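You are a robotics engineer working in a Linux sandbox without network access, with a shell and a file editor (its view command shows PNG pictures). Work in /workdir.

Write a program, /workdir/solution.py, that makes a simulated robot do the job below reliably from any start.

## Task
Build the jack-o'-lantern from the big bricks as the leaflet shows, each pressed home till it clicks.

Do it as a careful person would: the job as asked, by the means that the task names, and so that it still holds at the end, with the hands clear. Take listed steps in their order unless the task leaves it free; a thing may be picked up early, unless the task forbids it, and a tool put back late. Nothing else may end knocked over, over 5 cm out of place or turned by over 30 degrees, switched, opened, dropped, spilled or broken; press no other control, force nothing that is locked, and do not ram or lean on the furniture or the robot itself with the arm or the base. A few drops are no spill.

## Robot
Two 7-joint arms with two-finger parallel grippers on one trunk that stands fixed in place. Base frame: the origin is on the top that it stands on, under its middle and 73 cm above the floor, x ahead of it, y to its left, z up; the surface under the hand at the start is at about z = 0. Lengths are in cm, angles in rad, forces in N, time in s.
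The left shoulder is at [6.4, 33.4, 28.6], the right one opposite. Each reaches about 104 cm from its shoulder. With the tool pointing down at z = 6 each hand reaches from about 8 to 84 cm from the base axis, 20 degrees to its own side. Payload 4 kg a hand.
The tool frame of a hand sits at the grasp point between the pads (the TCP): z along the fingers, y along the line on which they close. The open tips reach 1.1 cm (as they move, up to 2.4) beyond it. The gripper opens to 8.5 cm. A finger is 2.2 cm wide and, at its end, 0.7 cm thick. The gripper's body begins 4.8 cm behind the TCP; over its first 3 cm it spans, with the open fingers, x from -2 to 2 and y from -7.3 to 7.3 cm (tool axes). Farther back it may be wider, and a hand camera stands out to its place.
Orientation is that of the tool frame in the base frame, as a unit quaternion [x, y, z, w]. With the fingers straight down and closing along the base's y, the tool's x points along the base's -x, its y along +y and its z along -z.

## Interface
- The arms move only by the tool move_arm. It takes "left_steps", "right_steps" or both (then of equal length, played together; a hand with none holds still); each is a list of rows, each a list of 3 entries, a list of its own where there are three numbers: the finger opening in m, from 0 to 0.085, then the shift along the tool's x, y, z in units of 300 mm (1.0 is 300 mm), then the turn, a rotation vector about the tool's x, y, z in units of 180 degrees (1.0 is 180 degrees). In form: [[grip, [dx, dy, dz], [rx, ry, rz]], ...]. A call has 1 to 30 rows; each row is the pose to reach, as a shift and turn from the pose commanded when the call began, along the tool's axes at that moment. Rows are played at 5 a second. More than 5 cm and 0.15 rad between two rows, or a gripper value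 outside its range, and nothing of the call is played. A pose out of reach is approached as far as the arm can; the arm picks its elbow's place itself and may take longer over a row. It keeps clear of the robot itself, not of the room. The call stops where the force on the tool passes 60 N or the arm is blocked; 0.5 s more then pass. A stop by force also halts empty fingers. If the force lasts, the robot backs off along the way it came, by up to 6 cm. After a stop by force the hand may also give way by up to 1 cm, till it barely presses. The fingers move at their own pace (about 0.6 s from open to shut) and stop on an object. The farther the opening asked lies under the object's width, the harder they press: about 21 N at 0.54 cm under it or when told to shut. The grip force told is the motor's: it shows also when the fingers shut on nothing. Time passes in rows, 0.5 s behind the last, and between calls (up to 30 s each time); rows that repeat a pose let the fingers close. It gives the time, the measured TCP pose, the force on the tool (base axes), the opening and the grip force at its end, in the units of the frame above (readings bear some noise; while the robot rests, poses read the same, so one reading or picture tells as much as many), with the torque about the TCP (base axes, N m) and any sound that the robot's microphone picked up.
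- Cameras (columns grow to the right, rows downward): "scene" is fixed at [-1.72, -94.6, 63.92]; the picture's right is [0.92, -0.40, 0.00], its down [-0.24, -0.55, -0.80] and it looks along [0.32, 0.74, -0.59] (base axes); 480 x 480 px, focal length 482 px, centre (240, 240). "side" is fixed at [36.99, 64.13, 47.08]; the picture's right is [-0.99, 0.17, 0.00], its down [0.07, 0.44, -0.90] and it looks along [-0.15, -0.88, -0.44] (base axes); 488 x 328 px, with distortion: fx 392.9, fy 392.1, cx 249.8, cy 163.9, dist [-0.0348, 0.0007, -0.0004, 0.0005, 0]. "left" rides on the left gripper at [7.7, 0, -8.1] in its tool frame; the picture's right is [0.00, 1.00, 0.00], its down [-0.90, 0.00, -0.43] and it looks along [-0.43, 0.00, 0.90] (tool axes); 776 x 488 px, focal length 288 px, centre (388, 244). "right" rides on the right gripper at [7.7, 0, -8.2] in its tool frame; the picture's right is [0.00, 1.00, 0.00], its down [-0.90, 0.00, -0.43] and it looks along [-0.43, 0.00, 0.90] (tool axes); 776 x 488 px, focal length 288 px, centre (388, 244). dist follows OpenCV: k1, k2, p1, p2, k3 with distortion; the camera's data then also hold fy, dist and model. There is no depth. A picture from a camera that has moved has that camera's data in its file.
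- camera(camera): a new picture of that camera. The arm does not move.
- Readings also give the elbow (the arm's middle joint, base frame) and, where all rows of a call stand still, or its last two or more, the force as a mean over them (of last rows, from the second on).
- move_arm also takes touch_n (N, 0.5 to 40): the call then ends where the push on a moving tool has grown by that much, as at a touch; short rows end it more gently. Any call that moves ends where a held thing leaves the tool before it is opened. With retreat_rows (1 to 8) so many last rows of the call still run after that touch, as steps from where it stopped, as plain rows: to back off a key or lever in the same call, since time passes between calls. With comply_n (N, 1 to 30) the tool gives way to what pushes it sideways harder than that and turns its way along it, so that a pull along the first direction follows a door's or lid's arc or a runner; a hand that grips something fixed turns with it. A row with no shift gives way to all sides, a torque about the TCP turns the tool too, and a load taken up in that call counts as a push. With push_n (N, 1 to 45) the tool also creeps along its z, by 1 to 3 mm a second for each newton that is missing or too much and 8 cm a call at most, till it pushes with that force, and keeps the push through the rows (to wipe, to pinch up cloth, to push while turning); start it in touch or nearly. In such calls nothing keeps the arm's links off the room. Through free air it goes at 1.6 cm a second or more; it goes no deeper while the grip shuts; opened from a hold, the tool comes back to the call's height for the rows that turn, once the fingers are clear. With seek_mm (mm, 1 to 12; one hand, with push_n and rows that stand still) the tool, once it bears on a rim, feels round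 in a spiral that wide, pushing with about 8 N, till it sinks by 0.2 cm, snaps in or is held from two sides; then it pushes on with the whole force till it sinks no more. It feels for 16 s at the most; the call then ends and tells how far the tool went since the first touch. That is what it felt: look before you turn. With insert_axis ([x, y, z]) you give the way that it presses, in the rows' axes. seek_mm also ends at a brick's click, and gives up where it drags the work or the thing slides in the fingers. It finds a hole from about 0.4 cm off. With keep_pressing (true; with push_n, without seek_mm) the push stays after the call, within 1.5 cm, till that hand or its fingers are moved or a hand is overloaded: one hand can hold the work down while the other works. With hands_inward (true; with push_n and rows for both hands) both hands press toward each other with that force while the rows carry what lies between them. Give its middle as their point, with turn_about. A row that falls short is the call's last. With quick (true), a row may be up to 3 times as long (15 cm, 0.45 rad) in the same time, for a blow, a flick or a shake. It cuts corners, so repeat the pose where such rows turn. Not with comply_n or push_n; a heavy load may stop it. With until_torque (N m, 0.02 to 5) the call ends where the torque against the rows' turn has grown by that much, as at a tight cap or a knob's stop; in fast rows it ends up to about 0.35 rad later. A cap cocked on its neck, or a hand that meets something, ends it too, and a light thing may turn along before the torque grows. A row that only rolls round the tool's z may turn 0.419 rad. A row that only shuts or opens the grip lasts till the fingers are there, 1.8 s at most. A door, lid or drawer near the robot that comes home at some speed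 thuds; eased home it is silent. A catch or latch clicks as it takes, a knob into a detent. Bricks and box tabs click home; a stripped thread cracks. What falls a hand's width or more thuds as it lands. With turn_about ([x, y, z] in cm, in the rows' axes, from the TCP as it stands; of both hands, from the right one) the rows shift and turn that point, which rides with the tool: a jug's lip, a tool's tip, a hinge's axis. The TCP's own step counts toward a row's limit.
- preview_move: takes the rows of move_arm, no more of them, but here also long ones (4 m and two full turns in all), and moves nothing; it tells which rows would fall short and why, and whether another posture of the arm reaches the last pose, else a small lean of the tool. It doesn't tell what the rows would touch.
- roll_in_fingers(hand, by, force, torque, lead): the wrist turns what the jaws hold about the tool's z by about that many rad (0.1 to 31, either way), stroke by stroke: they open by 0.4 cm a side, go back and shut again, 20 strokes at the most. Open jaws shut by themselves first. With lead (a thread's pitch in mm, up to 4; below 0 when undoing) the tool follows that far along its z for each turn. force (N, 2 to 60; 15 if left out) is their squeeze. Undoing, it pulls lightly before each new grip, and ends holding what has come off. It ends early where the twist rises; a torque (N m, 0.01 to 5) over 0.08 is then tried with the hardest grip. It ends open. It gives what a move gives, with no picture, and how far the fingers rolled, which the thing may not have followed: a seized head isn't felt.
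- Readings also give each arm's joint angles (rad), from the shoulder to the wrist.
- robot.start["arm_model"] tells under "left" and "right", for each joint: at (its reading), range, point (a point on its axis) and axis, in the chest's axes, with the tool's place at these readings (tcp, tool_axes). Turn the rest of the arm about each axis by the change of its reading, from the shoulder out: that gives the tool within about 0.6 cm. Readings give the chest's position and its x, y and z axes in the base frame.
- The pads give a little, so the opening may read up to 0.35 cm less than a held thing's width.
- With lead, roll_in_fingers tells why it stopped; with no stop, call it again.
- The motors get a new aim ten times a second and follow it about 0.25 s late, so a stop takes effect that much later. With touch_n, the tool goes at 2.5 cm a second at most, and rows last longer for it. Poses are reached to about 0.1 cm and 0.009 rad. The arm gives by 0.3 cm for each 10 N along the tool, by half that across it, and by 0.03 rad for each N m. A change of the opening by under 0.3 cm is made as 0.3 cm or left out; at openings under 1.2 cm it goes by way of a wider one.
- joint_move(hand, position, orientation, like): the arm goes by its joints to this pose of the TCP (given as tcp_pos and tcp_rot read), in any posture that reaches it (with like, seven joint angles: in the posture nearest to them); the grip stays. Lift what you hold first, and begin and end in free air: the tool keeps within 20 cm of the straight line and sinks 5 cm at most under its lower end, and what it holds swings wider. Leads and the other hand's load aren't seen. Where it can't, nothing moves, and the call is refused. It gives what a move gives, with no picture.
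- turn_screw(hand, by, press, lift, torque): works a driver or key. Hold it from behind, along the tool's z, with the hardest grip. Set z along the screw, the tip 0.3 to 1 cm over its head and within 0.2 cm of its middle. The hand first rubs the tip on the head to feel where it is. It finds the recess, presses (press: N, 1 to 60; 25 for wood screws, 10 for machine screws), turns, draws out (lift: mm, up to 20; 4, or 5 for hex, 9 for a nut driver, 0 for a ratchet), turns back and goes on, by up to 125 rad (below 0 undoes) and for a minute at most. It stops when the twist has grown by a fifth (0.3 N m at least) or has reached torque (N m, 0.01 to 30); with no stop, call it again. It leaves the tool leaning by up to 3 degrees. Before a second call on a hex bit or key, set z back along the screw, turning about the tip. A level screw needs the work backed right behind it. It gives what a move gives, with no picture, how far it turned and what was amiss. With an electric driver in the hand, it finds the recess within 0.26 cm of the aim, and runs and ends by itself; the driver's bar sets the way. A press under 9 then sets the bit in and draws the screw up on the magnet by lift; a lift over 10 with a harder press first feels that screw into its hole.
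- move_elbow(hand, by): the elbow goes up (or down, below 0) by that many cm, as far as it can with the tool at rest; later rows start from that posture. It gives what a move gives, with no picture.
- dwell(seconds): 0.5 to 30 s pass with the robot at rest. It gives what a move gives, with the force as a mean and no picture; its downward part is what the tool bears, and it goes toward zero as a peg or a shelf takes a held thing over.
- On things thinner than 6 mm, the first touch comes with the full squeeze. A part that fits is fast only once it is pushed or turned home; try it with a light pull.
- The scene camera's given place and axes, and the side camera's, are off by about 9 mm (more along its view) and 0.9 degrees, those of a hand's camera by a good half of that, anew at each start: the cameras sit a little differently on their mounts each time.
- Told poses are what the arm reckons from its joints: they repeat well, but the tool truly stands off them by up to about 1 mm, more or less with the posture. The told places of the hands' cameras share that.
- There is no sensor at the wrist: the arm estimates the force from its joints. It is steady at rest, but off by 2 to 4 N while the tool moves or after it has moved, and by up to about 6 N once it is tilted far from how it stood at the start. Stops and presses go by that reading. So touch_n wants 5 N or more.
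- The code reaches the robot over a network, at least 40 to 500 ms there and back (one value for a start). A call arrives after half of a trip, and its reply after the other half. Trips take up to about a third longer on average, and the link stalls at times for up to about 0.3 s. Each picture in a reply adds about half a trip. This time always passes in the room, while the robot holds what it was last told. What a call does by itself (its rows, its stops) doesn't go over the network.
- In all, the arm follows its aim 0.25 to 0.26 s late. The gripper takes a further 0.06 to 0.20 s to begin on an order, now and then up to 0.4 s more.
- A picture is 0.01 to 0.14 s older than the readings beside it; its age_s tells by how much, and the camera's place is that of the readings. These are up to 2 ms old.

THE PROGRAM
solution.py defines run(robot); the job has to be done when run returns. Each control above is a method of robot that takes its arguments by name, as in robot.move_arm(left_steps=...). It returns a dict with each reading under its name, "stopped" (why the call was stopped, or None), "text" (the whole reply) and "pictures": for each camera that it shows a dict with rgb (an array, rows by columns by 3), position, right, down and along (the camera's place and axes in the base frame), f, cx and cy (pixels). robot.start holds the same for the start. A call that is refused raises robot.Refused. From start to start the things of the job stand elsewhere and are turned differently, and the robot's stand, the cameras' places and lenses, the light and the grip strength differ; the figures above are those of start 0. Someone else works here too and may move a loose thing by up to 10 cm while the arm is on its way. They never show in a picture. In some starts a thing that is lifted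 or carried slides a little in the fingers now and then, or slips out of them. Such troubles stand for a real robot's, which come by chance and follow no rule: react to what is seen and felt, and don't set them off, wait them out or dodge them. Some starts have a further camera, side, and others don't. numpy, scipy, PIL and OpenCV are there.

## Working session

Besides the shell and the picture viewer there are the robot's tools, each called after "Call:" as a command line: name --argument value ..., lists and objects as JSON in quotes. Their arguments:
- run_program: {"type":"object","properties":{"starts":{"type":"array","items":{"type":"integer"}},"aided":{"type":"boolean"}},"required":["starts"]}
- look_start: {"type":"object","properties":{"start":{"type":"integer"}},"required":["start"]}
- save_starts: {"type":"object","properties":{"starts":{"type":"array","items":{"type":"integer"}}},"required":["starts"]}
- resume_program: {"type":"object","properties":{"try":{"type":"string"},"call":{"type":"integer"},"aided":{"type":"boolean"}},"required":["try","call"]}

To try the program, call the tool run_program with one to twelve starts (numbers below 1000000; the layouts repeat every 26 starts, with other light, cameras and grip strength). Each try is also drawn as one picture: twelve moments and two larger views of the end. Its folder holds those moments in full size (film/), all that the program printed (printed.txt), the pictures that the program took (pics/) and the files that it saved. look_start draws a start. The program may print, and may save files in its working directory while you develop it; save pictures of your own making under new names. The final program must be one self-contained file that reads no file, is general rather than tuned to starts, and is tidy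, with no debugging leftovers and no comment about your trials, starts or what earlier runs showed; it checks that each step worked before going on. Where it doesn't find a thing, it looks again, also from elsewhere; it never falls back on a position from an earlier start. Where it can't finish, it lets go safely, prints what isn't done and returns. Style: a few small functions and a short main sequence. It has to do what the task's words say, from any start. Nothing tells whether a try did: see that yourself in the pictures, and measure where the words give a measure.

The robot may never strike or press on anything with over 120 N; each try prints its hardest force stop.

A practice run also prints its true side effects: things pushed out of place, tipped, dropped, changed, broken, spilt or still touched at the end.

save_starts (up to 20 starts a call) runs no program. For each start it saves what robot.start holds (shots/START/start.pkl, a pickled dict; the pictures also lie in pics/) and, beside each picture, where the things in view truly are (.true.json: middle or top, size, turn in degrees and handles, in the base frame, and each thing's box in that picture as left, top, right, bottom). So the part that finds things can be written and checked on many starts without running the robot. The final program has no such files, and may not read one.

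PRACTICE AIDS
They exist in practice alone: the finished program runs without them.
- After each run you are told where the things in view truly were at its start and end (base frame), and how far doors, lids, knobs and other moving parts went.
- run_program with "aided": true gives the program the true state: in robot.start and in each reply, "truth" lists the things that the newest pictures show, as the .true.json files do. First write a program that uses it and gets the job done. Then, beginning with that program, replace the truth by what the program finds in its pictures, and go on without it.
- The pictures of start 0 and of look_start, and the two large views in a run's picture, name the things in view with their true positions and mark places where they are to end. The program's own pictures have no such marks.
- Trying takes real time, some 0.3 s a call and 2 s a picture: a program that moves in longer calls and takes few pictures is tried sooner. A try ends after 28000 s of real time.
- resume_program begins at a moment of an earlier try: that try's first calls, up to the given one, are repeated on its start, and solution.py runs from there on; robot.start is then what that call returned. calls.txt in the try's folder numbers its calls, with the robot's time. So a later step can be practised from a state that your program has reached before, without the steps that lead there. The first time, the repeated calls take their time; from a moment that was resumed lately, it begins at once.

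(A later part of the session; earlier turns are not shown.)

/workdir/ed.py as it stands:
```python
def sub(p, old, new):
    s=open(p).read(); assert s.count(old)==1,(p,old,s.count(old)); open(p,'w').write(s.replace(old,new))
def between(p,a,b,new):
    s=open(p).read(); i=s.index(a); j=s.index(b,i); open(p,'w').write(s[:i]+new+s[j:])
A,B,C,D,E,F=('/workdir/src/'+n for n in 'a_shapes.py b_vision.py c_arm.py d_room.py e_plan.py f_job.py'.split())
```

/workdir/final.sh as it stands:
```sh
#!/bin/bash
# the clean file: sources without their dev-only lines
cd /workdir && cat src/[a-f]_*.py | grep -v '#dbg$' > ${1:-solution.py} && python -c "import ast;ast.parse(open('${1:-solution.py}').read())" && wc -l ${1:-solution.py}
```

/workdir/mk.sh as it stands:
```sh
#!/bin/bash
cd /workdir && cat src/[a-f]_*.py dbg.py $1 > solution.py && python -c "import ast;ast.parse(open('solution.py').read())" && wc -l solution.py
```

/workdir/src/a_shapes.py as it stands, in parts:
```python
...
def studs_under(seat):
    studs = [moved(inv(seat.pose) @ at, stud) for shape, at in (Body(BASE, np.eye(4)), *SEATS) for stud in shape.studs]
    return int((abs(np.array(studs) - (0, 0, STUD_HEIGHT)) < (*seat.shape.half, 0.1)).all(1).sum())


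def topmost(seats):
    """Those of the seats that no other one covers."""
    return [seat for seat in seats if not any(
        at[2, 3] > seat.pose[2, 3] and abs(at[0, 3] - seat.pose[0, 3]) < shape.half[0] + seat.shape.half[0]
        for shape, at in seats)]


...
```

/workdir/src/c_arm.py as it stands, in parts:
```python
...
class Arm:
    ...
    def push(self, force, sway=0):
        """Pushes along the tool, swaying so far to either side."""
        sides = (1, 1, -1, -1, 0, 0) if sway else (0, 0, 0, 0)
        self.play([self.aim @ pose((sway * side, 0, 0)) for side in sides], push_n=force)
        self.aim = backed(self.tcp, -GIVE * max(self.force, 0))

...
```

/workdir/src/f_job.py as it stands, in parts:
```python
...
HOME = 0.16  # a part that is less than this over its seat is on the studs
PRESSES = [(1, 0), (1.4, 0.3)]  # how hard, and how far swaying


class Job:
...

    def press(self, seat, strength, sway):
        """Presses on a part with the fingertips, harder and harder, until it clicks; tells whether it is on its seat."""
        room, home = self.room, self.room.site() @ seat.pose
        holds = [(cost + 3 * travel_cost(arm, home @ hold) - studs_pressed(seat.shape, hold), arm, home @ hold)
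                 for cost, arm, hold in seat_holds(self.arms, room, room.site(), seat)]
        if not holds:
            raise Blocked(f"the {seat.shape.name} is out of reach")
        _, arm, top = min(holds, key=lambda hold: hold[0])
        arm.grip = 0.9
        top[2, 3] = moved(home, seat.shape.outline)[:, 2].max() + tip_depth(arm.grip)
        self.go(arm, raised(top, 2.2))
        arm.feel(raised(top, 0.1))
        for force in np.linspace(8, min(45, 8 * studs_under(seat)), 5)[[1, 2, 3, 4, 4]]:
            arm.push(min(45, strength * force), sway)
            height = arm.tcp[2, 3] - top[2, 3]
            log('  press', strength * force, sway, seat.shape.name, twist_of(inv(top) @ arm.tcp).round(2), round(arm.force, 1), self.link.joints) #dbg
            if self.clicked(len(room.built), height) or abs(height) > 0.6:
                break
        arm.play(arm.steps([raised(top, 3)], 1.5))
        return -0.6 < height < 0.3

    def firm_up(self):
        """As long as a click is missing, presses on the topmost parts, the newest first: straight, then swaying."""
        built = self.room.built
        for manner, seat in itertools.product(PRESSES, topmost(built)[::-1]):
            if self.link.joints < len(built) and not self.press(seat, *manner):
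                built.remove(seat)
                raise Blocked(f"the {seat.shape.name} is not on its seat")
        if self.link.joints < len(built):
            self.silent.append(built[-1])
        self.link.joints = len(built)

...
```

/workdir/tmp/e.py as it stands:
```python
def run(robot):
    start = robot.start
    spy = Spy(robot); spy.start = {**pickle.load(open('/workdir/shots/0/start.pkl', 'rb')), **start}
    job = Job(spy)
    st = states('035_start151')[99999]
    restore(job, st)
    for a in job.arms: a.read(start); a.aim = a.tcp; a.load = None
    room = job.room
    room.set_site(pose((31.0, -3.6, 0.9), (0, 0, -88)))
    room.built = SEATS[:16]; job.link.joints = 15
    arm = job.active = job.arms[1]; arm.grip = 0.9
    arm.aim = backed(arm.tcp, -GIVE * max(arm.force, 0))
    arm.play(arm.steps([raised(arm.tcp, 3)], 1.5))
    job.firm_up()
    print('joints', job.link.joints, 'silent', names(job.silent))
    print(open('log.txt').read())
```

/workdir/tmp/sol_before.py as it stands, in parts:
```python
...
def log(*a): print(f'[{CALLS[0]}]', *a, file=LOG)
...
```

Call:
resume_program --try "056_start2621" --call 465

```text
start 2621: the program ran to its end; ended at 996 s after 29 calls; force stops 0; side effects: none; picture: runs/068_start2621/film.png
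truly, at the start (base frame, cm): green base plate middle [31.0, -3.6, 1.4], turned -89.0 degrees; orange two-by-three brick middle [22.2, 4.1, 2.1], turned -82.0 degrees; orange two-by-three brick middle [34.0, -19.8, 2.1], turned 77.0 degrees; orange two-by-two brick middle [24.9, -24.4, 2.1], turned 16.0 degrees; black two-by-four brick middle [45.8, 3.8, 2.1], turned 83.0 degrees; orange two-by-two brick middle [43.8, -17.9, 2.1], turned 105.0 degrees; orange two-by-three brick middle [47.8, 21.9, 2.1], turned -105.0 degrees; yellow two-by-two brick middle [42.2, 10.4, 2.1], turned 15.0 degrees; orange two-by-three brick middle [18.2, -31.1, 2.1], turned -156.0 degrees; orange one-by-two brick middle [44.0, 37.7, 2.1], turned -58.0 degrees; black two-by-two brick middle [22.2, 10.7, 2.1], turned -11.0 degrees; orange two-by-two brick middle [48.9, -28.0, 2.1], turned -127.0 degrees; black two-by-two brick middle [32.1, 41.6, 2.1], turned 24.0 degrees; orange one-by-two brick middle [24.8, 37.0, 2.1], turned -1.0 degrees; orange two-by-two sloped brick middle [35.9, 16.8, 2.1], turned -73.0 degrees; orange two-by-four brick middle [16.7, 26.1, 1.8], turned -21.0 degrees
truly, at the end (base frame, cm): green base plate middle [30.9, -3.6, 1.4], turned -88.0 degrees; orange two-by-three brick middle [30.7, 0.3, 6.6], turned -88.0 degrees; orange two-by-three brick middle [30.8, -1.3, 2.7], turned 92.0 degrees; orange two-by-two brick middle [31.0, -8.4, 4.6], turned -88.0 degrees; black two-by-four brick middle [30.9, -3.7, 4.6], turned 92.0 degrees; orange two-by-two brick middle [30.7, 1.1, 4.6], turned 92.0 degrees; orange two-by-three brick middle [30.9, -6.0, 2.7], turned -88.0 degrees; yellow two-by-two brick middle [30.9, -3.6, 6.6], turned 2.0 degrees; orange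 two-by-three brick middle [31.0, -7.6, 6.6], turned 92.0 degrees; orange one-by-two brick middle [30.7, 1.9, 8.5], turned -178.0 degrees; black two-by-two brick middle [30.8, -0.4, 8.5], turned 2.0 degrees; orange two-by-two brick middle [30.9, -3.6, 8.5], turned 2.0 degrees; black two-by-two brick middle [31.0, -6.8, 8.5], turned -88.0 degrees; orange one-by-two brick middle [31.0, -9.2, 8.5], turned 2.0 degrees; orange two-by-two sloped brick middle [30.7, 1.2, 10.4], turned 92.0 degrees; orange two-by-four brick middle [30.9, -3.6, 10.4], turned 92.0 degrees
joints 16 silent 
[4]   press 14.0 0 orange slope [ 0.03  0.   -0.03 -0.09  0.24  0.22] 13.3 15
[5]   press 20.0 0 orange slope [ 0.03  0.   -0.02 -0.16  0.16  0.22] 18.4 15
[6]   press 26.0 0 orange slope [ 0.03  0.01  0.02 -0.16  0.16  0.22] 25.7 15
[7]   press 32.0 0 orange slope [ 0.03  0.02  0.03 -0.17  0.32  0.22] 33.4 15
[8]   press 32.0 0 orange slope [ 0.04  0.02  0.03 -0.17  0.32  0.22] 31.0 15
[12]   press 14.0 0 orange slope [ 0.02  0.04  0.02 -0.32 -0.17  0.06] 15.2 15
[13]   press 20.0 0 orange slope [ 0.02  0.04  0.02 -0.48 -0.33  0.06] 19.5 15
[14]   press 26.0 0 orange slope [ 0.03  0.04  0.03 -0.48 -0.33  0.06] 26.3 15
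[15]   press 32.0 0 orange slope [ 0.03  0.05  0.03 -0.4  -0.41  0.06] 31.0 15
[16]   press 32.0 0 orange slope [ 0.04  0.05  0.03 -0.4  -0.41  0.06] 31.0 15
[20]   press 17.25 0 orange 2x4 [ 0.07  0.05  0.   -0.16 -0.   -0.11] 17.9 15
[21]   press 26.5 0 orange 2x4 [ 0.07  0.05  0.   -0.16 -0.   -0.11] 25.3 15
[22]   press 35.75 0 orange 2x4 [ 0.08  0.05  0.01 -0.24 -0.09 -0.11] 34.8 15
[23]   press 45.0 0 orange 2x4 [ 0.08  0.06  0.01 -0.24 -0.09 -0.11] 44.2 15
[24]   press 45.0 0 orange 2x4 [ 0.09  0.06  0.01 -0.24 -0.09 -0.11] 44.3 15
[28]   sound heard: click
[28]   press 19.599999999999998 0.3 orange slope [ 0.12 -0.02  0.01 -0.08  0.08  0.06] 21.9 16
```

```bash
cd /workdir && cat > tmp/harm.py <<'EOF'
_add = Job.add
def add(self, seat):
    _add(self, seat)
    n = len(self.room.built)
    self.link.joints -= 1
    ok = self.press(seat, *PRESSES[1])
    self.link.joints += 1
    log('HARM', n, seat.shape.name, ok, 'joints', self.link.joints)
Job.add = add
EOF
./mk.sh tmp/harm.py
```

```text
1816 solution.py
```

Call:
run_program --starts '[4160,4161,4162,4165]'

```text
start 4160: the program ran to its end; ended at 1741 s after 825 calls; force stops 1, the hardest at 61 N; side effects: none; picture: runs/069_start4160/film.png
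truly, at the start (base frame, cm): green base plate middle [31.0, -23.6, 1.4], turned -89.0 degrees; orange two-by-three brick middle [41.5, -49.2, 2.1], turned -165.0 degrees; orange two-by-three brick middle [20.0, -48.6, 2.1], turned 137.0 degrees; orange two-by-two brick middle [19.7, -54.7, 2.1], turned 11.0 degrees; black two-by-four brick middle [45.1, -3.3, 2.1], turned -41.0 degrees; orange two-by-two brick middle [44.9, -37.0, 2.1], turned -45.0 degrees; orange two-by-three brick middle [21.1, -16.5, 2.1], turned 133.0 degrees; yellow two-by-two brick middle [46.7, -30.7, 2.1], turned -16.0 degrees; orange two-by-three brick middle [27.0, -50.7, 2.1], turned 167.0 degrees; orange one-by-two brick middle [30.3, 5.8, 2.1], turned 6.0 degrees; black two-by-two brick middle [32.9, -6.4, 2.1], turned 58.0 degrees; orange two-by-two brick middle [47.6, -51.3, 2.1], turned 120.0 degrees; black two-by-two brick middle [23.6, -1.3, 2.1], turned 69.0 degrees; orange one-by-two brick middle [18.2, -1.6, 2.1], turned 46.0 degrees; orange two-by-two sloped brick middle [20.7, -8.8, 2.1], turned 180.0 degrees; orange two-by-four brick middle [46.3, 13.2, 2.1], turned 81.0 degrees
truly, at the end (base frame, cm): green base plate middle [30.9, -21.2, 1.4], turned -90.0 degrees; orange two-by-three brick middle [30.9, -23.6, 2.7], turned -90.0 degrees; orange two-by-three brick middle [31.0, -25.2, 6.6], turned 90.0 degrees; orange two-by-two brick middle [31.0, -21.2, 8.5], turned 0.0 degrees; black two-by-four brick middle [31.0, -21.2, 4.6], turned -90.0 degrees; orange two-by-two brick middle [31.0, -26.0, 4.6], turned 180.0 degrees; orange two-by-three brick middle [31.0, -18.8, 2.7], turned 90.0 degrees; yellow two-by-two brick middle [31.0, -21.2, 6.6], turned 0.0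 degrees; orange two-by-three brick middle [31.0, -17.2, 6.6], turned 90.0 degrees; orange one-by-two brick middle [31.0, -15.6, 8.5], turned 0.0 degrees; black two-by-two brick middle [31.0, -18.0, 8.5], turned 0.0 degrees; orange two-by-two brick middle [31.0, -16.4, 4.6], turned 90.0 degrees; black two-by-two brick middle [31.0, -24.4, 8.5], turned 0.0 degrees; orange one-by-two brick middle [31.0, -26.8, 8.5], turned 0.0 degrees; orange two-by-two sloped brick middle [31.0, -16.4, 10.4], turned 90.0 degrees; orange two-by-four brick middle [31.0, -21.2, 10.4], turned 90.0 degrees
Looking again, as the right hand did not get through: stopped in row 16 (right hand): the held thing left the tool.
Looking again, as the right hand did not get through: stopped in row 6 (right hand): the held thing left the tool.
Looking again, as the structure is not where it was.
Looking again, as the orange 2x3 has slid in the fingers.
Looking again, as the structure is not where it was.
Looking again, as the structure is not where it was.
Looking again, as the structure is not where it was.
Done: all parts are pressed home on their seats.

start 4161: the program ran to its end; ended at 1138 s after 615 calls; force stops 0; side effects: none; picture: runs/069_start4161/film.png
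truly, at the start (base frame, cm): green base plate middle [31.0, -23.6, 1.4], turned -89.0 degrees; orange two-by-three brick middle [28.6, -46.8, 2.1], turned -117.0 degrees; orange two-by-three brick middle [34.0, -60.2, 2.1], turned -163.0 degrees; orange two-by-two brick middle [19.9, -51.5, 2.1], turned -179.0 degrees; black two-by-four brick middle [42.2, -23.6, 2.1], turned 131.0 degrees; orange two-by-two brick middle [46.0, -40.1, 2.1], turned 163.0 degrees; orange two-by-three brick middle [30.1, -6.0, 2.1], turned 29.0 degrees; yellow two-by-two brick middle [40.2, -16.6, 2.1], turned -114.0 degrees; orange two-by-three brick middle [47.4, -53.2, 2.1], turned 102.0 degrees; orange one-by-two brick middle [32.9, 5.9, 2.1], turned 103.0 degrees; black two-by-two brick middle [21.1, -17.9, 2.1], turned -6.0 degrees; orange two-by-two brick middle [25.4, -63.6, 2.1], turned 91.0 degrees; black two-by-two brick middle [42.0, 3.9, 2.1], turned -92.0 degrees; orange one-by-two brick middle [27.0, 1.8, 2.1], turned -9.0 degrees; orange two-by-two sloped brick middle [21.2, 5.4, 2.1], turned 143.0 degrees; orange two-by-four brick middle [19.3, -5.5, 2.1], turned 123.0 degrees
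truly, at the end (base frame, cm): green base plate middle [31.1, -22.1, 1.4], turned -90.0 degrees; orange two-by-three brick middle [31.1, -26.1, 6.6], turned -90.0 degrees; orange two-by-three brick middle [31.1, -18.1, 6.6], turned 90.0 degrees; orange two-by-two brick middle [31.1, -22.1, 8.5], turned 180.0 degrees; black two-by-four brick middle [31.1, -22.1, 4.6], turned 90.0 degrees; orange two-by-two brick middle [31.1, -17.3, 4.6], turned 0.0 degrees; orange two-by-three brick middle [31.1, -19.7, 2.7], turned -90.0 degrees; yellow two-by-two brick middle [31.1, -22.1, 6.6], turned 180.0 degrees; orange two-by-three brick middle [31.1, -24.5, 2.7], turned 90.0 degrees; orange one-by-two brick middle [31.1, -27.7, 8.5], turned 180.0 degrees; black two-by-two brick middle [31.1, -25.3, 8.5], turned -90.0 degrees; orange two-by-two brick middle [31.1, -26.9, 4.6], turned 180.0 degrees; black two-by-two brick middle [31.1, -18.9, 8.5], turned 180.0 degrees; orange one-by-two brick middle [31.1, -16.5, 8.5], turned 0.0 degrees; orange two-by-two sloped brick middle [31.1, -17.3, 10.4], turned 90.0 degrees; orange two-by-four brick middle [31.1, -22.1, 10.4], turned 90.0 degrees
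Done: all parts are pressed home on their seats.

start 4162: the program ran to its end; ended at 1403 s after 712 calls; force stops 1, the hardest at 60 N; side effects: none; picture: runs/069_start4162/film.png
truly, at the start (base frame, cm): green base plate middle [24.8, 3.7, 1.4], turned -152.0 degrees; orange two-by-three brick middle [42.8, -29.2, 2.1], turned 119.0 degrees; orange two-by-three brick middle [34.0, -22.7, 2.1], turned 138.0 degrees; orange two-by-two brick middle [33.0, -32.1, 2.1], turned 82.0 degrees; black two-by-four brick middle [40.9, 24.5, 2.1], turned -3.0 degrees; orange two-by-two brick middle [46.7, -7.5, 2.1], turned -132.0 degrees; orange two-by-three brick middle [39.7, 50.4, 2.1], turned -25.0 degrees; yellow two-by-two brick middle [37.5, 18.2, 2.1], turned -25.0 degrees; orange two-by-three brick middle [24.5, -17.6, 2.1], turned -164.0 degrees; orange one-by-two brick middle [18.2, 22.2, 2.1], turned 3.0 degrees; black two-by-two brick middle [28.2, 37.9, 2.1], turned -133.0 degrees; orange two-by-two brick middle [22.7, -31.6, 2.1], turned -62.0 degrees; black two-by-two brick middle [19.6, 16.2, 2.1], turned 53.0 degrees; orange one-by-two brick middle [30.2, 48.9, 2.1], turned -170.0 degrees; orange two-by-two sloped brick middle [40.5, 43.6, 2.1], turned 170.0 degrees; orange two-by-four brick middle [23.5, 48.1, 2.1], turned -12.0 degrees
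truly, at the end (base frame, cm): green base plate middle [29.2, 2.3, 1.4], turned -149.0 degrees; orange two-by-three brick middle [32.6, 4.4, 6.6], turned -149.0 degrees; orange two-by-three brick middle [27.1, 1.1, 2.7], turned 31.0 degrees; orange two-by-two brick middle [29.2, 2.3, 8.5], turned -149.0 degrees; black two-by-four brick middle [29.2, 2.3, 4.6], turned 31.0 degrees; orange two-by-two brick middle [33.3, 4.8, 4.6], turned -149.0 degrees; orange two-by-three brick middle [25.8, 0.3, 6.6], turned -149.0 degrees; yellow two-by-two brick middle [29.2, 2.3, 6.6], turned -59.0 degrees; orange two-by-three brick middle [31.2, 3.6, 2.7], turned 31.0 degrees; orange one-by-two brick middle [34.0, 5.2, 8.5], turned -59.0 degrees; black two-by-two brick middle [26.4, 0.7, 8.5], turned -149.0 degrees; orange two-by-two brick middle [25.1, -0.2, 4.6], turned -149.0 degrees; black two-by-two brick middle [31.9, 4.0, 8.5], turned 31.0 degrees; orange one-by-two brick middle [24.4, -0.6, 8.5], turned -59.0 degrees; orange two-by-two sloped brick middle [33.3, 4.8, 10.4], turned 31.0 degrees; orange two-by-four brick middle [29.2, 2.3, 10.4], turned 31.0 degrees
Done: all parts are pressed home on their seats.

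start 4165: the program ran to its end; ended at 1344 s after 713 calls; force stops 0; side effects: none; picture: runs/069_start4165/film.png
truly, at the start (base frame, cm): green base plate middle [29.0, -26.3, 1.4], turned -177.0 degrees; orange two-by-three brick middle [23.8, -63.5, 2.1], turned 7.0 degrees; orange two-by-three brick middle [16.3, -52.7, 1.8], turned -152.0 degrees; orange two-by-two brick middle [39.8, -65.9, 2.1], turned -74.0 degrees; black two-by-four brick middle [45.6, -26.5, 2.1], turned 140.0 degrees; orange two-by-two brick middle [36.6, -34.7, 2.1], turned -97.0 degrees; orange two-by-three brick middle [32.8, 5.3, 2.1], turned -37.0 degrees; yellow two-by-two brick middle [44.6, -33.3, 2.1], turned 15.0 degrees; orange two-by-three brick middle [45.4, -57.1, 2.1], turned -11.0 degrees; orange one-by-two brick middle [31.9, -16.1, 2.1], turned 30.0 degrees; black two-by-two brick middle [22.5, 1.2, 2.1], turned -154.0 degrees; orange two-by-two brick middle [24.0, -49.4, 2.1], turned -49.0 degrees; black two-by-two brick middle [16.3, 14.0, 1.7], turned 90.0 degrees; orange one-by-two brick middle [41.6, 8.2, 2.1], turned -84.0 degrees; orange two-by-two sloped brick middle [16.2, -18.9, 1.7], turned 138.0 degrees; orange two-by-four brick middle [31.7, 14.8, 2.1], turned 25.0 degrees
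truly, at the end (base frame, cm): green base plate middle [28.2, -25.4, 1.4], turned -180.0 degrees; orange two-by-three brick middle [32.2, -25.4, 6.5], turned -180.0 degrees; orange two-by-three brick middle [24.2, -25.4, 6.6], turned -180.0 degrees; orange two-by-two brick middle [33.0, -25.4, 4.6], turned 0.0 degrees; black two-by-four brick middle [28.2, -25.4, 4.6], turned -180.0 degrees; orange two-by-two brick middle [23.4, -25.4, 4.6], turned 90.0 degrees; orange two-by-three brick middle [25.8, -25.4, 2.7], turned 0.0 degrees; yellow two-by-two brick middle [28.2, -25.4, 6.6], turned 0.0 degrees; orange two-by-three brick middle [30.6, -25.4, 2.7], turned 0.0 degrees; orange one-by-two brick middle [33.8, -25.4, 8.5], turned -90.0 degrees; black two-by-two brick middle [25.0, -25.4, 8.5], turned -180.0 degrees; orange two-by-two brick middle [28.2, -25.4, 8.5], turned 0.0 degrees; black two-by-two brick middle [31.4, -25.4, 8.5], turned 90.0 degrees; orange one-by-two brick middle [22.6, -25.4, 8.5], turned -90.0 degrees; orange two-by-two sloped brick middle [33.0, -25.4, 10.4], turned 0.0 degrees; orange two-by-four brick middle [28.2, -25.4, 10.4], turned -180.0 degrees
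Looking again, as the jaws did not close on the part.
Done: all parts are pressed home on their seats.
```

```bash
cd /workdir; cp keep/final_053.py solution.py; for s in 4160 4161 4162 4165; do echo == $s; grep -E "HEARD|STOPPED|TROUBLE" runs/069_start$s/log.txt | cut -c1-170; grep HARM runs/069_start$s/log.txt | awk '{printf "%s ", $0 ~ /True/ ? "ok" : $0}'; echo; done; echo; grep -E "press .* 0.3 " runs/069_start4161/log.txt | awk 'NR%5==0' | cut -c1-120
```

```text
== 4160
[94] STOPPED stopped in row 16 (right hand): the held thing left the tool; the commanded pose is now the measured one
[94] TROUBLE the right hand did not get through: stopped in row 16 (right hand): the held thing left the tool [ 31.1 -26.    8.9]
[118] STOPPED stopped in row 6 (right hand): the held thing left the tool; the commanded pose is now the measured one
[118] TROUBLE the right hand did not get through: stopped in row 6 (right hand): the held thing left the tool [ 38.  -42.    8.6]
[137] TROUBLE the structure is not where it was [ 31.  -26.    8.2]
[162] TROUBLE the orange 2x3 has slid in the fingers [ 30.9 -25.6   5.7]
[200] STOPPED stopped in row 3 (right hand): the held thing left the tool; the commanded pose is now the measured one
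[247] TROUBLE the structure is not where it was [ 30.5 -18.8  10.1]
[351] STOPPED stopped in row 3 (right hand): the held thing left the tool; the commanded pose is now the measured one
[379] STOPPED stopped in row 6 (right hand): the held thing left the tool; the commanded pose is now the measured one
[380] STOPPED stopped in row 5 (right hand): the force on the tool passed its limit at 61 N (the readings are from after the stop); the commanded pose is now the measured
[402] TROUBLE the structure is not where it was [ 30.4 -26.5  11.9]
[448] STOPPED stopped in row 4 (right hand): the held thing left the tool; the commanded pose is now the measured one
[486] STOPPED stopped in row 4 (right hand): the held thing left the tool; the commanded pose is now the measured one
[561] HEARD heard: pop
[562] HEARD heard: click, pop
[563] HEARD heard: click, pop
[564] HEARD heard: click, pop
[595] HEARD heard: pop, click
[596] HEARD heard: pop, click, pop
[597] HEARD heard: pop, click
[598] HEARD heard: pop, click
[646] TROUBLE the structure is not where it was [ 30.5 -17.2  16. ]
[719] STOPPED stopped in row 3 (right hand): the held thing left the tool; the commanded pose is now the measured one
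[789] STOPPED stopped in row 3 (right hand): the held thing left the tool; the commanded pose is now the measured one
[815] STOPPED stopped in row 4 (right hand): the held thing left the tool; the commanded pose is now the measured one
ok ok ok ok ok ok ok ok ok ok ok ok ok ok ok ok ok ok ok 
== 4161
[260] STOPPED stopped in row 3 (right hand): the held thing left the tool; the commanded pose is now the measured one
[328] STOPPED stopped in row 3 (right hand): the held thing left the tool; the commanded pose is now the measured one
[403] HEARD heard: pop
[404] HEARD heard: click, pop, click
[425] HEARD heard: pop, click
[426] HEARD heard: pop, click
[427] HEARD heard: pop, pop, click, click, pop
[428] HEARD heard: pop, click
[492] STOPPED stopped in row 3 (right hand): the held thing left the tool; the commanded pose is now the measured one
[520] STOPPED stopped in row 3 (right hand): the held thing left the tool; the commanded pose is now the measured one
[605] STOPPED stopped in row 3 (right hand): the held thing left the tool; the commanded pose is now the measured one
ok ok ok ok ok ok ok ok ok ok ok ok ok ok ok ok ok ok ok 
== 4162
[101] STOPPED stopped in row 6 (left hand): the force on the tool passed its limit at 60 N (the readings are from after the stop); the commanded pose is now the measured 
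[106] STOPPED stopped in row 3 (left hand): the held thing left the tool; the commanded pose is now the measured one
[135] STOPPED stopped in row 3 (left hand): the held thing left the tool; the commanded pose is now the measured one
[242] STOPPED stopped in row 3 (left hand): the held thing left the tool; the commanded pose is now the measured one
[277] STOPPED stopped in row 3 (right hand): the held thing left the tool; the commanded pose is now the measured one
[309] STOPPED stopped in row 3 (left hand): the held thing left the tool; the commanded pose is now the measured one
[337] STOPPED stopped in row 4 (right hand): the held thing left the tool; the commanded pose is now the measured one
[406] STOPPED stopped in row 4 (left hand): the held thing left the tool; the commanded pose is now the measured one
[432] HEARD heard: pop, click
[433] HEARD heard: pop, pop, click
[434] HEARD heard: pop, click
[435] HEARD heard: pop
[436] HEARD heard: click, click
[474] HEARD heard: pop
[475] HEARD heard: click, pop
[476] HEARD heard: click, pop
[477] HEARD heard: click, pop
[492] HEARD heard: pop
[501] STOPPED stopped in row 3 (left hand): the held thing left the tool; the commanded pose is now the measured one
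[551] STOPPED stopped in row 3 (left hand): the held thing left the tool; the commanded pose is now the measured one
[577] STOPPED stopped in row 3 (left hand): the held thing left the tool; the commanded pose is now the measured one
[619] STOPPED stopped in row 3 (right hand): the held thing left the tool; the commanded pose is now the measured one
[651] STOPPED stopped in row 3 (left hand): the held thing left the tool; the commanded pose is now the measured one
[677] STOPPED stopped in row 3 (left hand): the held thing left the tool; the commanded pose is now the measured one
[703] STOPPED stopped in row 4 (left hand): the held thing left the tool; the commanded pose is now the measured one
ok ok ok ok ok ok ok ok ok ok ok ok ok ok ok ok ok ok ok 
== 4165
[319] TROUBLE the jaws did not close on the part [ 23.8 -63.4   3.9]
[484] HEARD heard: pop
[510] HEARD heard: pop
[532] HEARD heard: pop
[581] STOPPED stopped in row 4 (left hand): the held thing left the tool; the commanded pose is now the measured one
[606] STOPPED stopped in row 4 (left hand): the held thing left the tool; the commanded pose is now the measured one
[636] STOPPED stopped in row 4 (left hand): the held thing left the tool; the commanded pose is now the measured one
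[702] STOPPED stopped in row 3 (right hand): the held thing left the tool; the commanded pose is now the measured one
ok ok ok ok ok ok ok ok ok ok ok ok ok ok ok ok ok ok ok 

[78]   press 62.99999999999999 0.3 orange 2x3 [ 0.53 -0.16  0.01  0.31  0.62 -0.32] 46.0 0
[111]   press 62.99999999999999 0.3 orange 2x3 [-0.05 -0.1   0.01  0.14 -0.19  0.26] 45.2 1
[143]   press 50.05 0.3 black 2x4 [-0.06 -0.23  0.01 -0.18 -0.31  0.13] 43.0 2
[169]   press 19.599999999999998 0.3 orange 2x2 [ 0.09  0.19  0.04 -0.38  0.11 -0.15] 18.4 3
[194]   press 19.599999999999998 0.3 orange 2x2 [-0.02  0.18  0.01 -0.05 -0.21  0.03] 21.9 4
[221]   press 36.4 0.3 yellow 2x2 [ 0.54 -0.18  0.02  0.33  1.05 -0.33] 38.0 5
[257]   press 50.05 0.3 orange 2x3 [-0.05 -0.27 -0.   -0.04 -0.17  0.26] 44.9 6
[287]   press 50.05 0.3 orange 2x3 [-0.06 -0.15 -0.01  0.03 -0.24  0.01] 42.4 7
[325]   press 36.4 0.3 orange 2x2 [-0.08 -0.18  0.01 -0.03 -0.32  0.25] 33.2 8
[351]   press 36.4 0.3 black 2x2 [-0.04 -0.18  0.02  0.06 -0.22  0.06] 36.8 9
[378]   press 36.4 0.3 black 2x2 [ 0.46 -0.15  0.03  0.24  0.79 -0.36] 37.4 10
[402]   press 19.599999999999998 0.3 orange 2x1 [ 0.26 -0.09  0.1   0.39  0.79  0.11] 21.6 11
[426]   press 19.599999999999998 0.3 orange 2x1 [ 0.3  -0.09  0.04  0.23  0.71  0.03] 19.3 12
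[459]   press 50.05 0.3 orange 2x4 [ 0.48 -0.14  0.03  0.28  0.78  0.25] 46.4 13
[489]   press 36.4 0.3 orange slope [-0.06 -0.1   0.03  0.08  0.19 -0.11] 36.2 14
[517]   press 36.4 0.3 orange slope [-0.04 -0.16  0.01  0.08 -0.66 -0.11] 35.3 15
[548]   press 50.05 0.3 green 2x3 plate [ 0.44 -0.04  0.08  0.33  0.67 -0.08] 43.9 16
[573]   press 36.4 0.3 brown 2x2 [ 0.31 -0.08  0.06  0.41  0.77 -0.08] 37.4 17
[602]   press 36.4 0.3 brown tile [-0.05 -0.22  0.09  0.08 -0.27  0.31] 37.0 18
```

```bash
cd /workdir && sed -n '/^\[47[89]\]/,/^\[54[0-9]\]/p' runs/069_start4165/log.txt | cut -c1-130 | head -60; for s in 4160 4161 4162; do echo == $s; grep -A1 -E "HEARD" runs/069_start$s/log.txt | grep press | cut -c1-120; done
```

```text
== 4160
[561]   press 16.799999999999997 0.3 orange 2x1 [ 0.23 -0.13  0.05  0.29  0.69  0.07] 18.4 10
[562]   press 19.599999999999998 0.3 orange 2x1 [ 0.22 -0.13  0.06  0.29  0.69  0.07] 19.9 10
[563]   press 22.4 0.3 orange 2x1 [ 0.24 -0.13  0.06  0.21  0.78  0.07] 23.1 10
[564]   press 22.4 0.3 orange 2x1 [ 0.25 -0.13  0.06  0.21  0.78  0.07] 23.2 10
[595]   press 16.799999999999997 0.3 orange 2x1 [ 0.29 -0.04  0.05  0.03  0.39  0.22] 16.9 12
[596]   press 19.599999999999998 0.3 orange 2x1 [ 0.31 -0.04  0.06  0.12  0.64  0.22] 20.9 11
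[597]   press 22.4 0.3 orange 2x1 [ 0.36 -0.03  0.06  0.12  0.64  0.22] 22.9 11
[598]   press 22.4 0.3 orange 2x1 [ 0.36 -0.04  0.06  0.2   0.56  0.22] 22.8 11
== 4161
[403]   press 22.4 0.3 orange 2x1 [ 0.29 -0.11  0.1   0.3   0.87  0.11] 22.4 10
[404]   press 22.4 0.3 orange 2x1 [ 0.31 -0.1   0.09  0.39  0.79  0.11] 24.1 11
[425]   press 16.799999999999997 0.3 orange 2x1 [ 0.3  -0.09  0.05  0.15  0.63 -0.05] 17.0 12
[426]   press 19.599999999999998 0.3 orange 2x1 [ 0.3  -0.09  0.04  0.23  0.71  0.03] 19.3 12
[427]   press 22.4 0.3 orange 2x1 [ 0.33 -0.09  0.01  0.23  0.71  0.03] 23.0 11
[428]   press 22.4 0.3 orange 2x1 [ 0.32 -0.09 -0.    0.23  0.71  0.03] 22.4 11
== 4162
[432]   press 16.799999999999997 0.3 orange 2x1 [ 0.2  -0.08  0.03  0.21  0.38 -0.1 ] 17.0 11
[433]   press 19.599999999999998 0.3 orange 2x1 [ 0.25 -0.07  0.04  0.21  0.38 -0.1 ] 20.4 10
[434]   press 22.4 0.3 orange 2x1 [ 0.29 -0.1   0.05  0.18  0.49 -0.1 ] 23.9 10
[435]   press 22.4 0.3 orange 2x1 [ 0.3  -0.1   0.05  0.18  0.49 -0.1 ] 23.9 9
[474]   press 16.799999999999997 0.3 orange 2x1 [-0.07  0.2   0.05 -0.08  0.01 -0.32] 16.4 11
[475]   press 19.599999999999998 0.3 orange 2x1 [-0.09  0.22  0.06 -0.19 -0.02 -0.32] 20.7 11
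[476]   press 22.4 0.3 orange 2x1 [-0.09  0.23  0.06 -0.08  0.01 -0.32] 22.7 11
[477]   press 22.4 0.3 orange 2x1 [-0.04  0.25  0.08 -0.33  0.06 -0.46] 20.7 11
[492]   press 16.0 0 orange 2x1 [-0.04  0.08 -0.02  0.17 -0.04 -0.1 ] 15.4 11
```

```bash
cd /workdir && awk '{n=substr($1,2,length($1)-2)+0} n>=470 && n<=545' runs/069_start4165/log.txt | cut -c1-130; echo; awk '{n=substr($1,2,length($1)-2)+0} n>=476 && n<=503' runs/069_start4162/log.txt | cut -c1-130
```

```text
[470]   hold [-0.03  0.02  0.01 -0.01  0.28 -0.02] 0.84 45 3.16
[470]   site [-0.02 -0.1  -0.   -0.05 -0.04  0.14] 0.89 458 [np.int64(262), np.int64(219)]
[473]   hold [-0.01 -0.02 -0.03  0.01  0.16 -0.03] 0.88 37 3.16
[473]   site [ 0.01 -0.02 -0.01 -0.06  0.03 -0.03] 0.89 399 [np.int64(238), np.int64(249)]
[474]   down (-0.04, 0.02) [ 0.03  0.01 -0.24  0.06 -0.09 -0.06] 2.4 11
[475]   sound heard: click
[475]   push 11 [ 0.04  0.07  0.05 -0.28 -0.09 -0.06] 9.8 12
[477] BUILT 12
[480]   press 14.0 0.3 orange 2x1 [ 0.12  0.12  0.03 -0.41  0.26 -0.16] 14.1 11
[481]   press 16.799999999999997 0.3 orange 2x1 [ 0.12  0.13  0.03 -0.41  0.26 -0.16] 17.1 11
[482]   press 19.599999999999998 0.3 orange 2x1 [ 0.11  0.14  0.04 -0.29  0.26 -0.28] 20.1 11
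[483]   press 22.4 0.3 orange 2x1 [ 0.1   0.16  0.03 -0.29  0.37 -0.28] 23.0 11
[484] HEARD heard: pop
[484]   press 22.4 0.3 orange 2x1 [ 0.09  0.16  0.04 -0.29  0.37 -0.28] 22.8 10
[485] HARM 12 orange 2x1 True joints 11
[488]   sound heard: click
[488]   press 10.0 0 orange 2x1 [-0.04  0.17  0.05 -0.18  0.26 -0.16] 10.3 12
[491] take orange 2x1 [ 31.9 -16.1   1.9] left  tilt 0 lean 0 cost 0.2
[496]   hold [ 0.09 -0.04 -0.05  0.11 -0.44 -0.14] 0.86 47 3.16
[498]   hold [-0.07  0.08 -0.   -0.05  0.13 -0.1 ] 0.76 35 3.16
[498]   site [ 0.08 -0.05 -0.    0.06  0.02 -0.28] 0.88 448 [np.int64(247), np.int64(240)]
[501]   hold [ 0.02  0.01 -0.02  0.03 -0.43 -0.04] 0.78 29 3.16
[501]   site [ 0.04 -0.   -0.03  0.06 -0.05 -0.01] 0.89 378 [np.int64(244), np.int64(221)]
[502]   down (-0.04, 0.02) [ 0.01 -0.06 -0.29 -0.05  0.01 -0.17] 2.6 12
[503]   sound heard: click
[503]   push 11 [-0.03 -0.08  0.01  0.07 -0.11 -0.17] 9.8 13
[505] BUILT 13
[508]   press 14.0 0.3 orange 2x1 [-0.1  -0.06  0.03  0.4  -0.17  0.12] 13.4 12
[509]   press 16.799999999999997 0.3 orange 2x1 [-0.12 -0.07  0.03  0.4  -0.06  0.12] 16.1 12
[510] HEARD heard: pop
[510]   press 19.599999999999998 0.3 orange 2x1 [-0.16 -0.09  0.04  0.4  -0.06  0.12] 19.7 11
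[511]   press 22.4 0.3 orange 2x1 [-0.19 -0.11  0.05  0.52 -0.17  0.12] 22.1 11
[512]   press 22.4 0.3 orange 2x1 [-0.19 -0.11  0.05  0.52 -0.17  0.12] 22.4 11
[513] HARM 13 orange 2x1 True joints 12
[516]   sound heard: click
[516]   press 10.0 0 orange 2x1 [-0.04 -0.1   0.02  0.52 -0.06  0.12] 9.7 13
[519] take orange 2x4 [31.7 14.8  1.9] left  tilt 0 lean 0 cost 0.6
[524]   hold [-0.   -0.02 -0.06 -0.    0.08  0.13] 0.89 116 3.16
[526]   hold [ 0.02  0.1  -0.03 -0.13  0.05 -0.08] 0.91 117 3.16
[526]   site [ 0.02  0.07  0.02 -0.09  0.29  0.22] 0.87 350 [np.int64(163), np.int64(131)]
[529]   hold [ 0.01  0.01  0.03  0.08  0.13 -0.05] 0.87 104 3.16
[529]   site [-0.01  0.01 -0.01 -0.08  0.28 -0.02] 0.89 330 [np.int64(108), np.int64(60)]
[530]   down (-0.04, 0.02) [ 0.02  0.02 -0.4   0.14 -0.09 -0.02] 6.5 13
[531]   push 11 [ 0.05  0.04 -0.39  0.14 -0.21 -0.02] 11.1 13
[532] HEARD heard: pop
[532]   push 17 [ 0.06  0.06 -0.38  0.14 -0.32 -0.02] 16.7 12
[533]   sound heard: click
[534]   hold [ 0.03 -0.01 -0.03  0.03  0.02  0.  ] 0.88 106 3.16
[534]   site [ 0.03 -0.01  0.02  0.01  0.22  0.01] 0.89 334 [np.int64(158), np.int64(89)]
[535]   down (-0.1, 0.02) [ 0.02 -0.02 -0.29 -0.39  0.38 -0.13] 4.2 13
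[536]   push 11 [ 0.04  0.01 -0.24 -0.5   0.38 -0.13] 10.8 13
[537]   push 17 [ 0.06  0.   -0.19 -0.5   0.38 -0.13] 16.6 13
[539]   hold [-0.03 -0.01  0.02  0.04 -0.09 -0.  ] 0.86 103 3.16
[539]   site [-0.19  0.08  0.49  0.47  0.39  0.03] 0.86 321 [np.int64(-226), np.int64(-196)]
[539]   came along
[545]   press 17.25 0 orange 2x4 [-0.05  0.09 -0.26 -0.24  0.33 -0.01] 16.6 13

[476] HEARD heard: click, pop
[476]   press 22.4 0.3 orange 2x1 [-0.09  0.23  0.06 -0.08  0.01 -0.32] 22.7 11
[477] HEARD heard: click, pop
[477]   press 22.4 0.3 orange 2x1 [-0.04  0.25  0.08 -0.33  0.06 -0.46] 20.7 11
[478] HARM 13 orange 2x1 True joints 12
[481]   press 10.0 0 orange 2x1 [-0.06  0.02  0.06 -0.11 -0.35 -0.1 ] 10.6 12
[482]   press 12.0 0 orange 2x1 [-0.06  0.02  0.06 -0.11 -0.35 -0.1 ] 10.8 12
[483]   press 14.0 0 orange 2x1 [-0.06  0.02  0.07 -0.11 -0.35 -0.1 ] 13.2 12
[484]   press 16.0 0 orange 2x1 [-0.06  0.03  0.08 -0.11 -0.35 -0.1 ] 17.6 12
[485]   press 16.0 0 orange 2x1 [-0.06  0.03  0.08 -0.11 -0.35 -0.1 ] 15.7 12
[489]   press 10.0 0 orange 2x1 [-0.04  0.07 -0.03  0.14  0.07 -0.1 ] 10.6 12
[490]   press 12.0 0 orange 2x1 [-0.04  0.07 -0.03  0.17 -0.04 -0.1 ] 10.9 12
[491]   press 14.0 0 orange 2x1 [-0.03  0.08 -0.02  0.17 -0.04 -0.1 ] 13.1 12
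[492] HEARD heard: pop
[492]   press 16.0 0 orange 2x1 [-0.04  0.08 -0.02  0.17 -0.04 -0.1 ] 15.4 11
[493]   press 16.0 0 orange 2x1 [-0.03  0.09 -0.02  0.17 -0.04 -0.1 ] 15.4 11
[497]   sound heard: click
[497]   press 14.0 0 black 2x2 [ 0.06  0.07  0.02 -0.22  0.09 -0.1 ] 13.4 12
[498]   press 20.0 0 black 2x2 [ 0.06  0.07  0.02 -0.22  0.09 -0.1 ] 20.4 12
[499]   press 26.0 0 black 2x2 [ 0.06  0.09  0.03 -0.22  0.09 -0.1 ] 25.3 12
[500]   press 32.0 0 black 2x2 [ 0.06  0.11  0.03 -0.22  0.09 -0.1 ] 32.1 12
[501] STOPPED stopped in row 3 (left hand): the held thing left the tool; the commanded pose is now the measured one
[501]   press 32.0 0 black 2x2 [ 0.09  0.03  0.03 -0.11  0.12 -0.1 ] 3.5 12
```

```bash
cd /workdir && cat > tmp/p.py <<'EOF'
import sys; sys.path.insert(0,'/workdir')
from ed import *
sub(F, '''PRESSES = [(1, 0), (1.4, 0.3)]  # how hard, and how far swaying
''', '''SWAY = 0.3  # along the wall, to free a part that sticks short of its click
''')
sub(F, "    def press(self, seat, strength, sway):", "    def press(self, seat, sway):")
sub(F, '''        for force in np.linspace(8, min(45, 8 * studs_under(seat)), 5)[[1, 2, 3, 4, 4]]:
            arm.push(min(45, strength * force), sway)
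''', '''        for force in np.linspace(8, 45 if sway else min(45, 8 * studs_under(seat)), 5)[[1, 2, 3, 4, 4]]:
            arm.push(force, sway)
''')
sub(F, "log('  press', strength * force, sway, seat", "log('  press', force, sway, seat")
sub(F, '''        """As long as a click is missing, presses on the topmost parts, the newest first: straight, then swaying."""
        built = self.room.built
        for manner, seat in itertools.product(PRESSES, topmost(built)[::-1]):
            if self.link.joints < len(built) and not self.press(seat, *manner):
''', '''        """As long as a click is missing, presses on the topmost parts, the newest first; then sways the broad ones."""
        built = self.room.built
        tops = topmost(built)[::-1]
        for seat, sway in [(seat, 0) for seat in tops] + [(seat, SWAY) for seat in tops if studs_under(seat) > 2]:
            if self.link.joints < len(built) and not self.press(seat, sway):
''')
EOF
python tmp/p.py && sed -n '/def press/,/def obtain/p' src/f_job.py && ./mk.sh tmp/e.py
```

```text
    def press(self, seat, sway):
        """Presses on a part with the fingertips, harder and harder, until it clicks; tells whether it is on its seat."""
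        room, home = self.room, self.room.site() @ seat.pose
        holds = [(cost + 3 * travel_cost(arm, home @ hold) - studs_pressed(seat.shape, hold), arm, home @ hold)
                 for cost, arm, hold in seat_holds(self.arms, room, room.site(), seat)]
        if not holds:
            raise Blocked(f"the {seat.shape.name} is out of reach")
        _, arm, top = min(holds, key=lambda hold: hold[0])
        arm.grip = 0.9
        top[2, 3] = moved(home, seat.shape.outline)[:, 2].max() + tip_depth(arm.grip)
        self.go(arm, raised(top, 2.2))
        arm.feel(raised(top, 0.1))
        for force in np.linspace(8, 45 if sway else min(45, 8 * studs_under(seat)), 5)[[1, 2, 3, 4, 4]]:
            arm.push(force, sway)
            height = arm.tcp[2, 3] - top[2, 3]
            log('  press', force, sway, seat.shape.name, twist_of(inv(top) @ arm.tcp).round(2), round(arm.force, 1), self.link.joints) #dbg
            if self.clicked(len(room.built), height) or abs(height) > 0.6:
                break
        arm.play(arm.steps([raised(top, 3)], 1.5))
        return -0.6 < height < 0.3

    def firm_up(self):
        """As long as a click is missing, presses on the topmost parts, the newest first; then sways the broad ones."""
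        built = self.room.built
        tops = topmost(built)[::-1]
        for seat, sway in [(seat, 0) for seat in tops] + [(seat, SWAY) for seat in tops if studs_under(seat) > 2]:
            if self.link.joints < len(built) and not self.press(seat, sway):
                built.remove(seat)
                raise Blocked(f"the {seat.shape.name} is not on its seat")
        if self.link.joints < len(built):
            self.silent.append(built[-1])
        self.link.joints = len(built)

    def obtain(self, seat):
1824 solution.py
```

Call:
resume_program --try "056_start2621" --call 465

```text
start 2621: the program ran to its end; ended at 996 s after 29 calls; force stops 0; side effects: none; picture: runs/070_start2621/film.png
truly, at the start (base frame, cm): green base plate middle [31.0, -3.6, 1.4], turned -89.0 degrees; orange two-by-three brick middle [22.2, 4.1, 2.1], turned -82.0 degrees; orange two-by-three brick middle [34.0, -19.8, 2.1], turned 77.0 degrees; orange two-by-two brick middle [24.9, -24.4, 2.1], turned 16.0 degrees; black two-by-four brick middle [45.8, 3.8, 2.1], turned 83.0 degrees; orange two-by-two brick middle [43.8, -17.9, 2.1], turned 105.0 degrees; orange two-by-three brick middle [47.8, 21.9, 2.1], turned -105.0 degrees; yellow two-by-two brick middle [42.2, 10.4, 2.1], turned 15.0 degrees; orange two-by-three brick middle [18.2, -31.1, 2.1], turned -156.0 degrees; orange one-by-two brick middle [44.0, 37.7, 2.1], turned -58.0 degrees; black two-by-two brick middle [22.2, 10.7, 2.1], turned -11.0 degrees; orange two-by-two brick middle [48.9, -28.0, 2.1], turned -127.0 degrees; black two-by-two brick middle [32.1, 41.6, 2.1], turned 24.0 degrees; orange one-by-two brick middle [24.8, 37.0, 2.1], turned -1.0 degrees; orange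 two-by-two sloped brick middle [35.9, 16.8, 2.1], turned -73.0 degrees; orange two-by-four brick middle [16.7, 26.1, 1.8], turned -21.0 degrees
truly, at the end (base frame, cm): green base plate middle [30.9, -3.6, 1.4], turned -88.0 degrees; orange two-by-three brick middle [30.8, 0.4, 6.6], turned -88.0 degrees; orange two-by-three brick middle [30.9, -1.2, 2.7], turned 92.0 degrees; orange two-by-two brick middle [31.1, -8.4, 4.6], turned -88.0 degrees; black two-by-four brick middle [30.9, -3.6, 4.6], turned 92.0 degrees; orange two-by-two brick middle [30.8, 1.2, 4.6], turned 92.0 degrees; orange two-by-three brick middle [31.0, -6.0, 2.7], turned -88.0 degrees; yellow two-by-two brick middle [30.9, -3.6, 6.6], turned 2.0 degrees; orange two-by-three brick middle [31.1, -7.6, 6.6], turned 92.0 degrees; orange one-by-two brick middle [30.8, 2.0, 8.5], turned -178.0 degrees; black two-by-two brick middle [30.8, -0.4, 8.5], turned 2.0 degrees; orange two-by-two brick middle [30.9, -3.6, 8.5], turned 2.0 degrees; black two-by-two brick middle [31.0, -6.8, 8.5], turned -88.0 degrees; orange one-by-two brick middle [31.1, -9.2, 8.5], turned 2.0 degrees; orange two-by-two sloped brick middle [30.8, 1.2, 10.4], turned 92.0 degrees; orange two-by-four brick middle [30.9, -3.6, 10.4], turned 92.0 degrees
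joints 16 silent 
[4]   press 14.0 0 orange slope [ 0.03  0.   -0.03 -0.09  0.24  0.22] 13.3 15
[5]   press 20.0 0 orange slope [ 0.03  0.   -0.02 -0.16  0.16  0.22] 18.4 15
[6]   press 26.0 0 orange slope [ 0.03  0.01  0.02 -0.16  0.16  0.22] 25.7 15
[7]   press 32.0 0 orange slope [ 0.03  0.02  0.03 -0.17  0.32  0.22] 33.4 15
[8]   press 32.0 0 orange slope [ 0.04  0.02  0.03 -0.17  0.32  0.22] 31.0 15
[12]   press 14.0 0 orange slope [ 0.02  0.04  0.02 -0.32 -0.17  0.06] 15.2 15
[13]   press 20.0 0 orange slope [ 0.02  0.04  0.02 -0.48 -0.33  0.06] 19.5 15
[14]   press 26.0 0 orange slope [ 0.03  0.04  0.03 -0.48 -0.33  0.06] 26.3 15
[15]   press 32.0 0 orange slope [ 0.03  0.05  0.03 -0.4  -0.41  0.06] 31.0 15
[16]   press 32.0 0 orange slope [ 0.04  0.05  0.03 -0.4  -0.41  0.06] 31.0 15
[20]   press 17.25 0 orange 2x4 [ 0.07  0.05  0.   -0.16 -0.   -0.11] 17.9 15
[21]   press 26.5 0 orange 2x4 [ 0.07  0.05  0.   -0.16 -0.   -0.11] 25.3 15
[22]   press 35.75 0 orange 2x4 [ 0.08  0.05  0.01 -0.24 -0.09 -0.11] 34.8 15
[23]   press 45.0 0 orange 2x4 [ 0.08  0.06  0.01 -0.24 -0.09 -0.11] 44.2 15
[24]   press 45.0 0 orange 2x4 [ 0.09  0.06  0.01 -0.24 -0.09 -0.11] 44.3 15
[28]   sound heard: click
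[28]   press 17.25 0.3 orange slope [ 0.11 -0.03  0.02 -0.09  0.24 -0.11] 18.7 16
```

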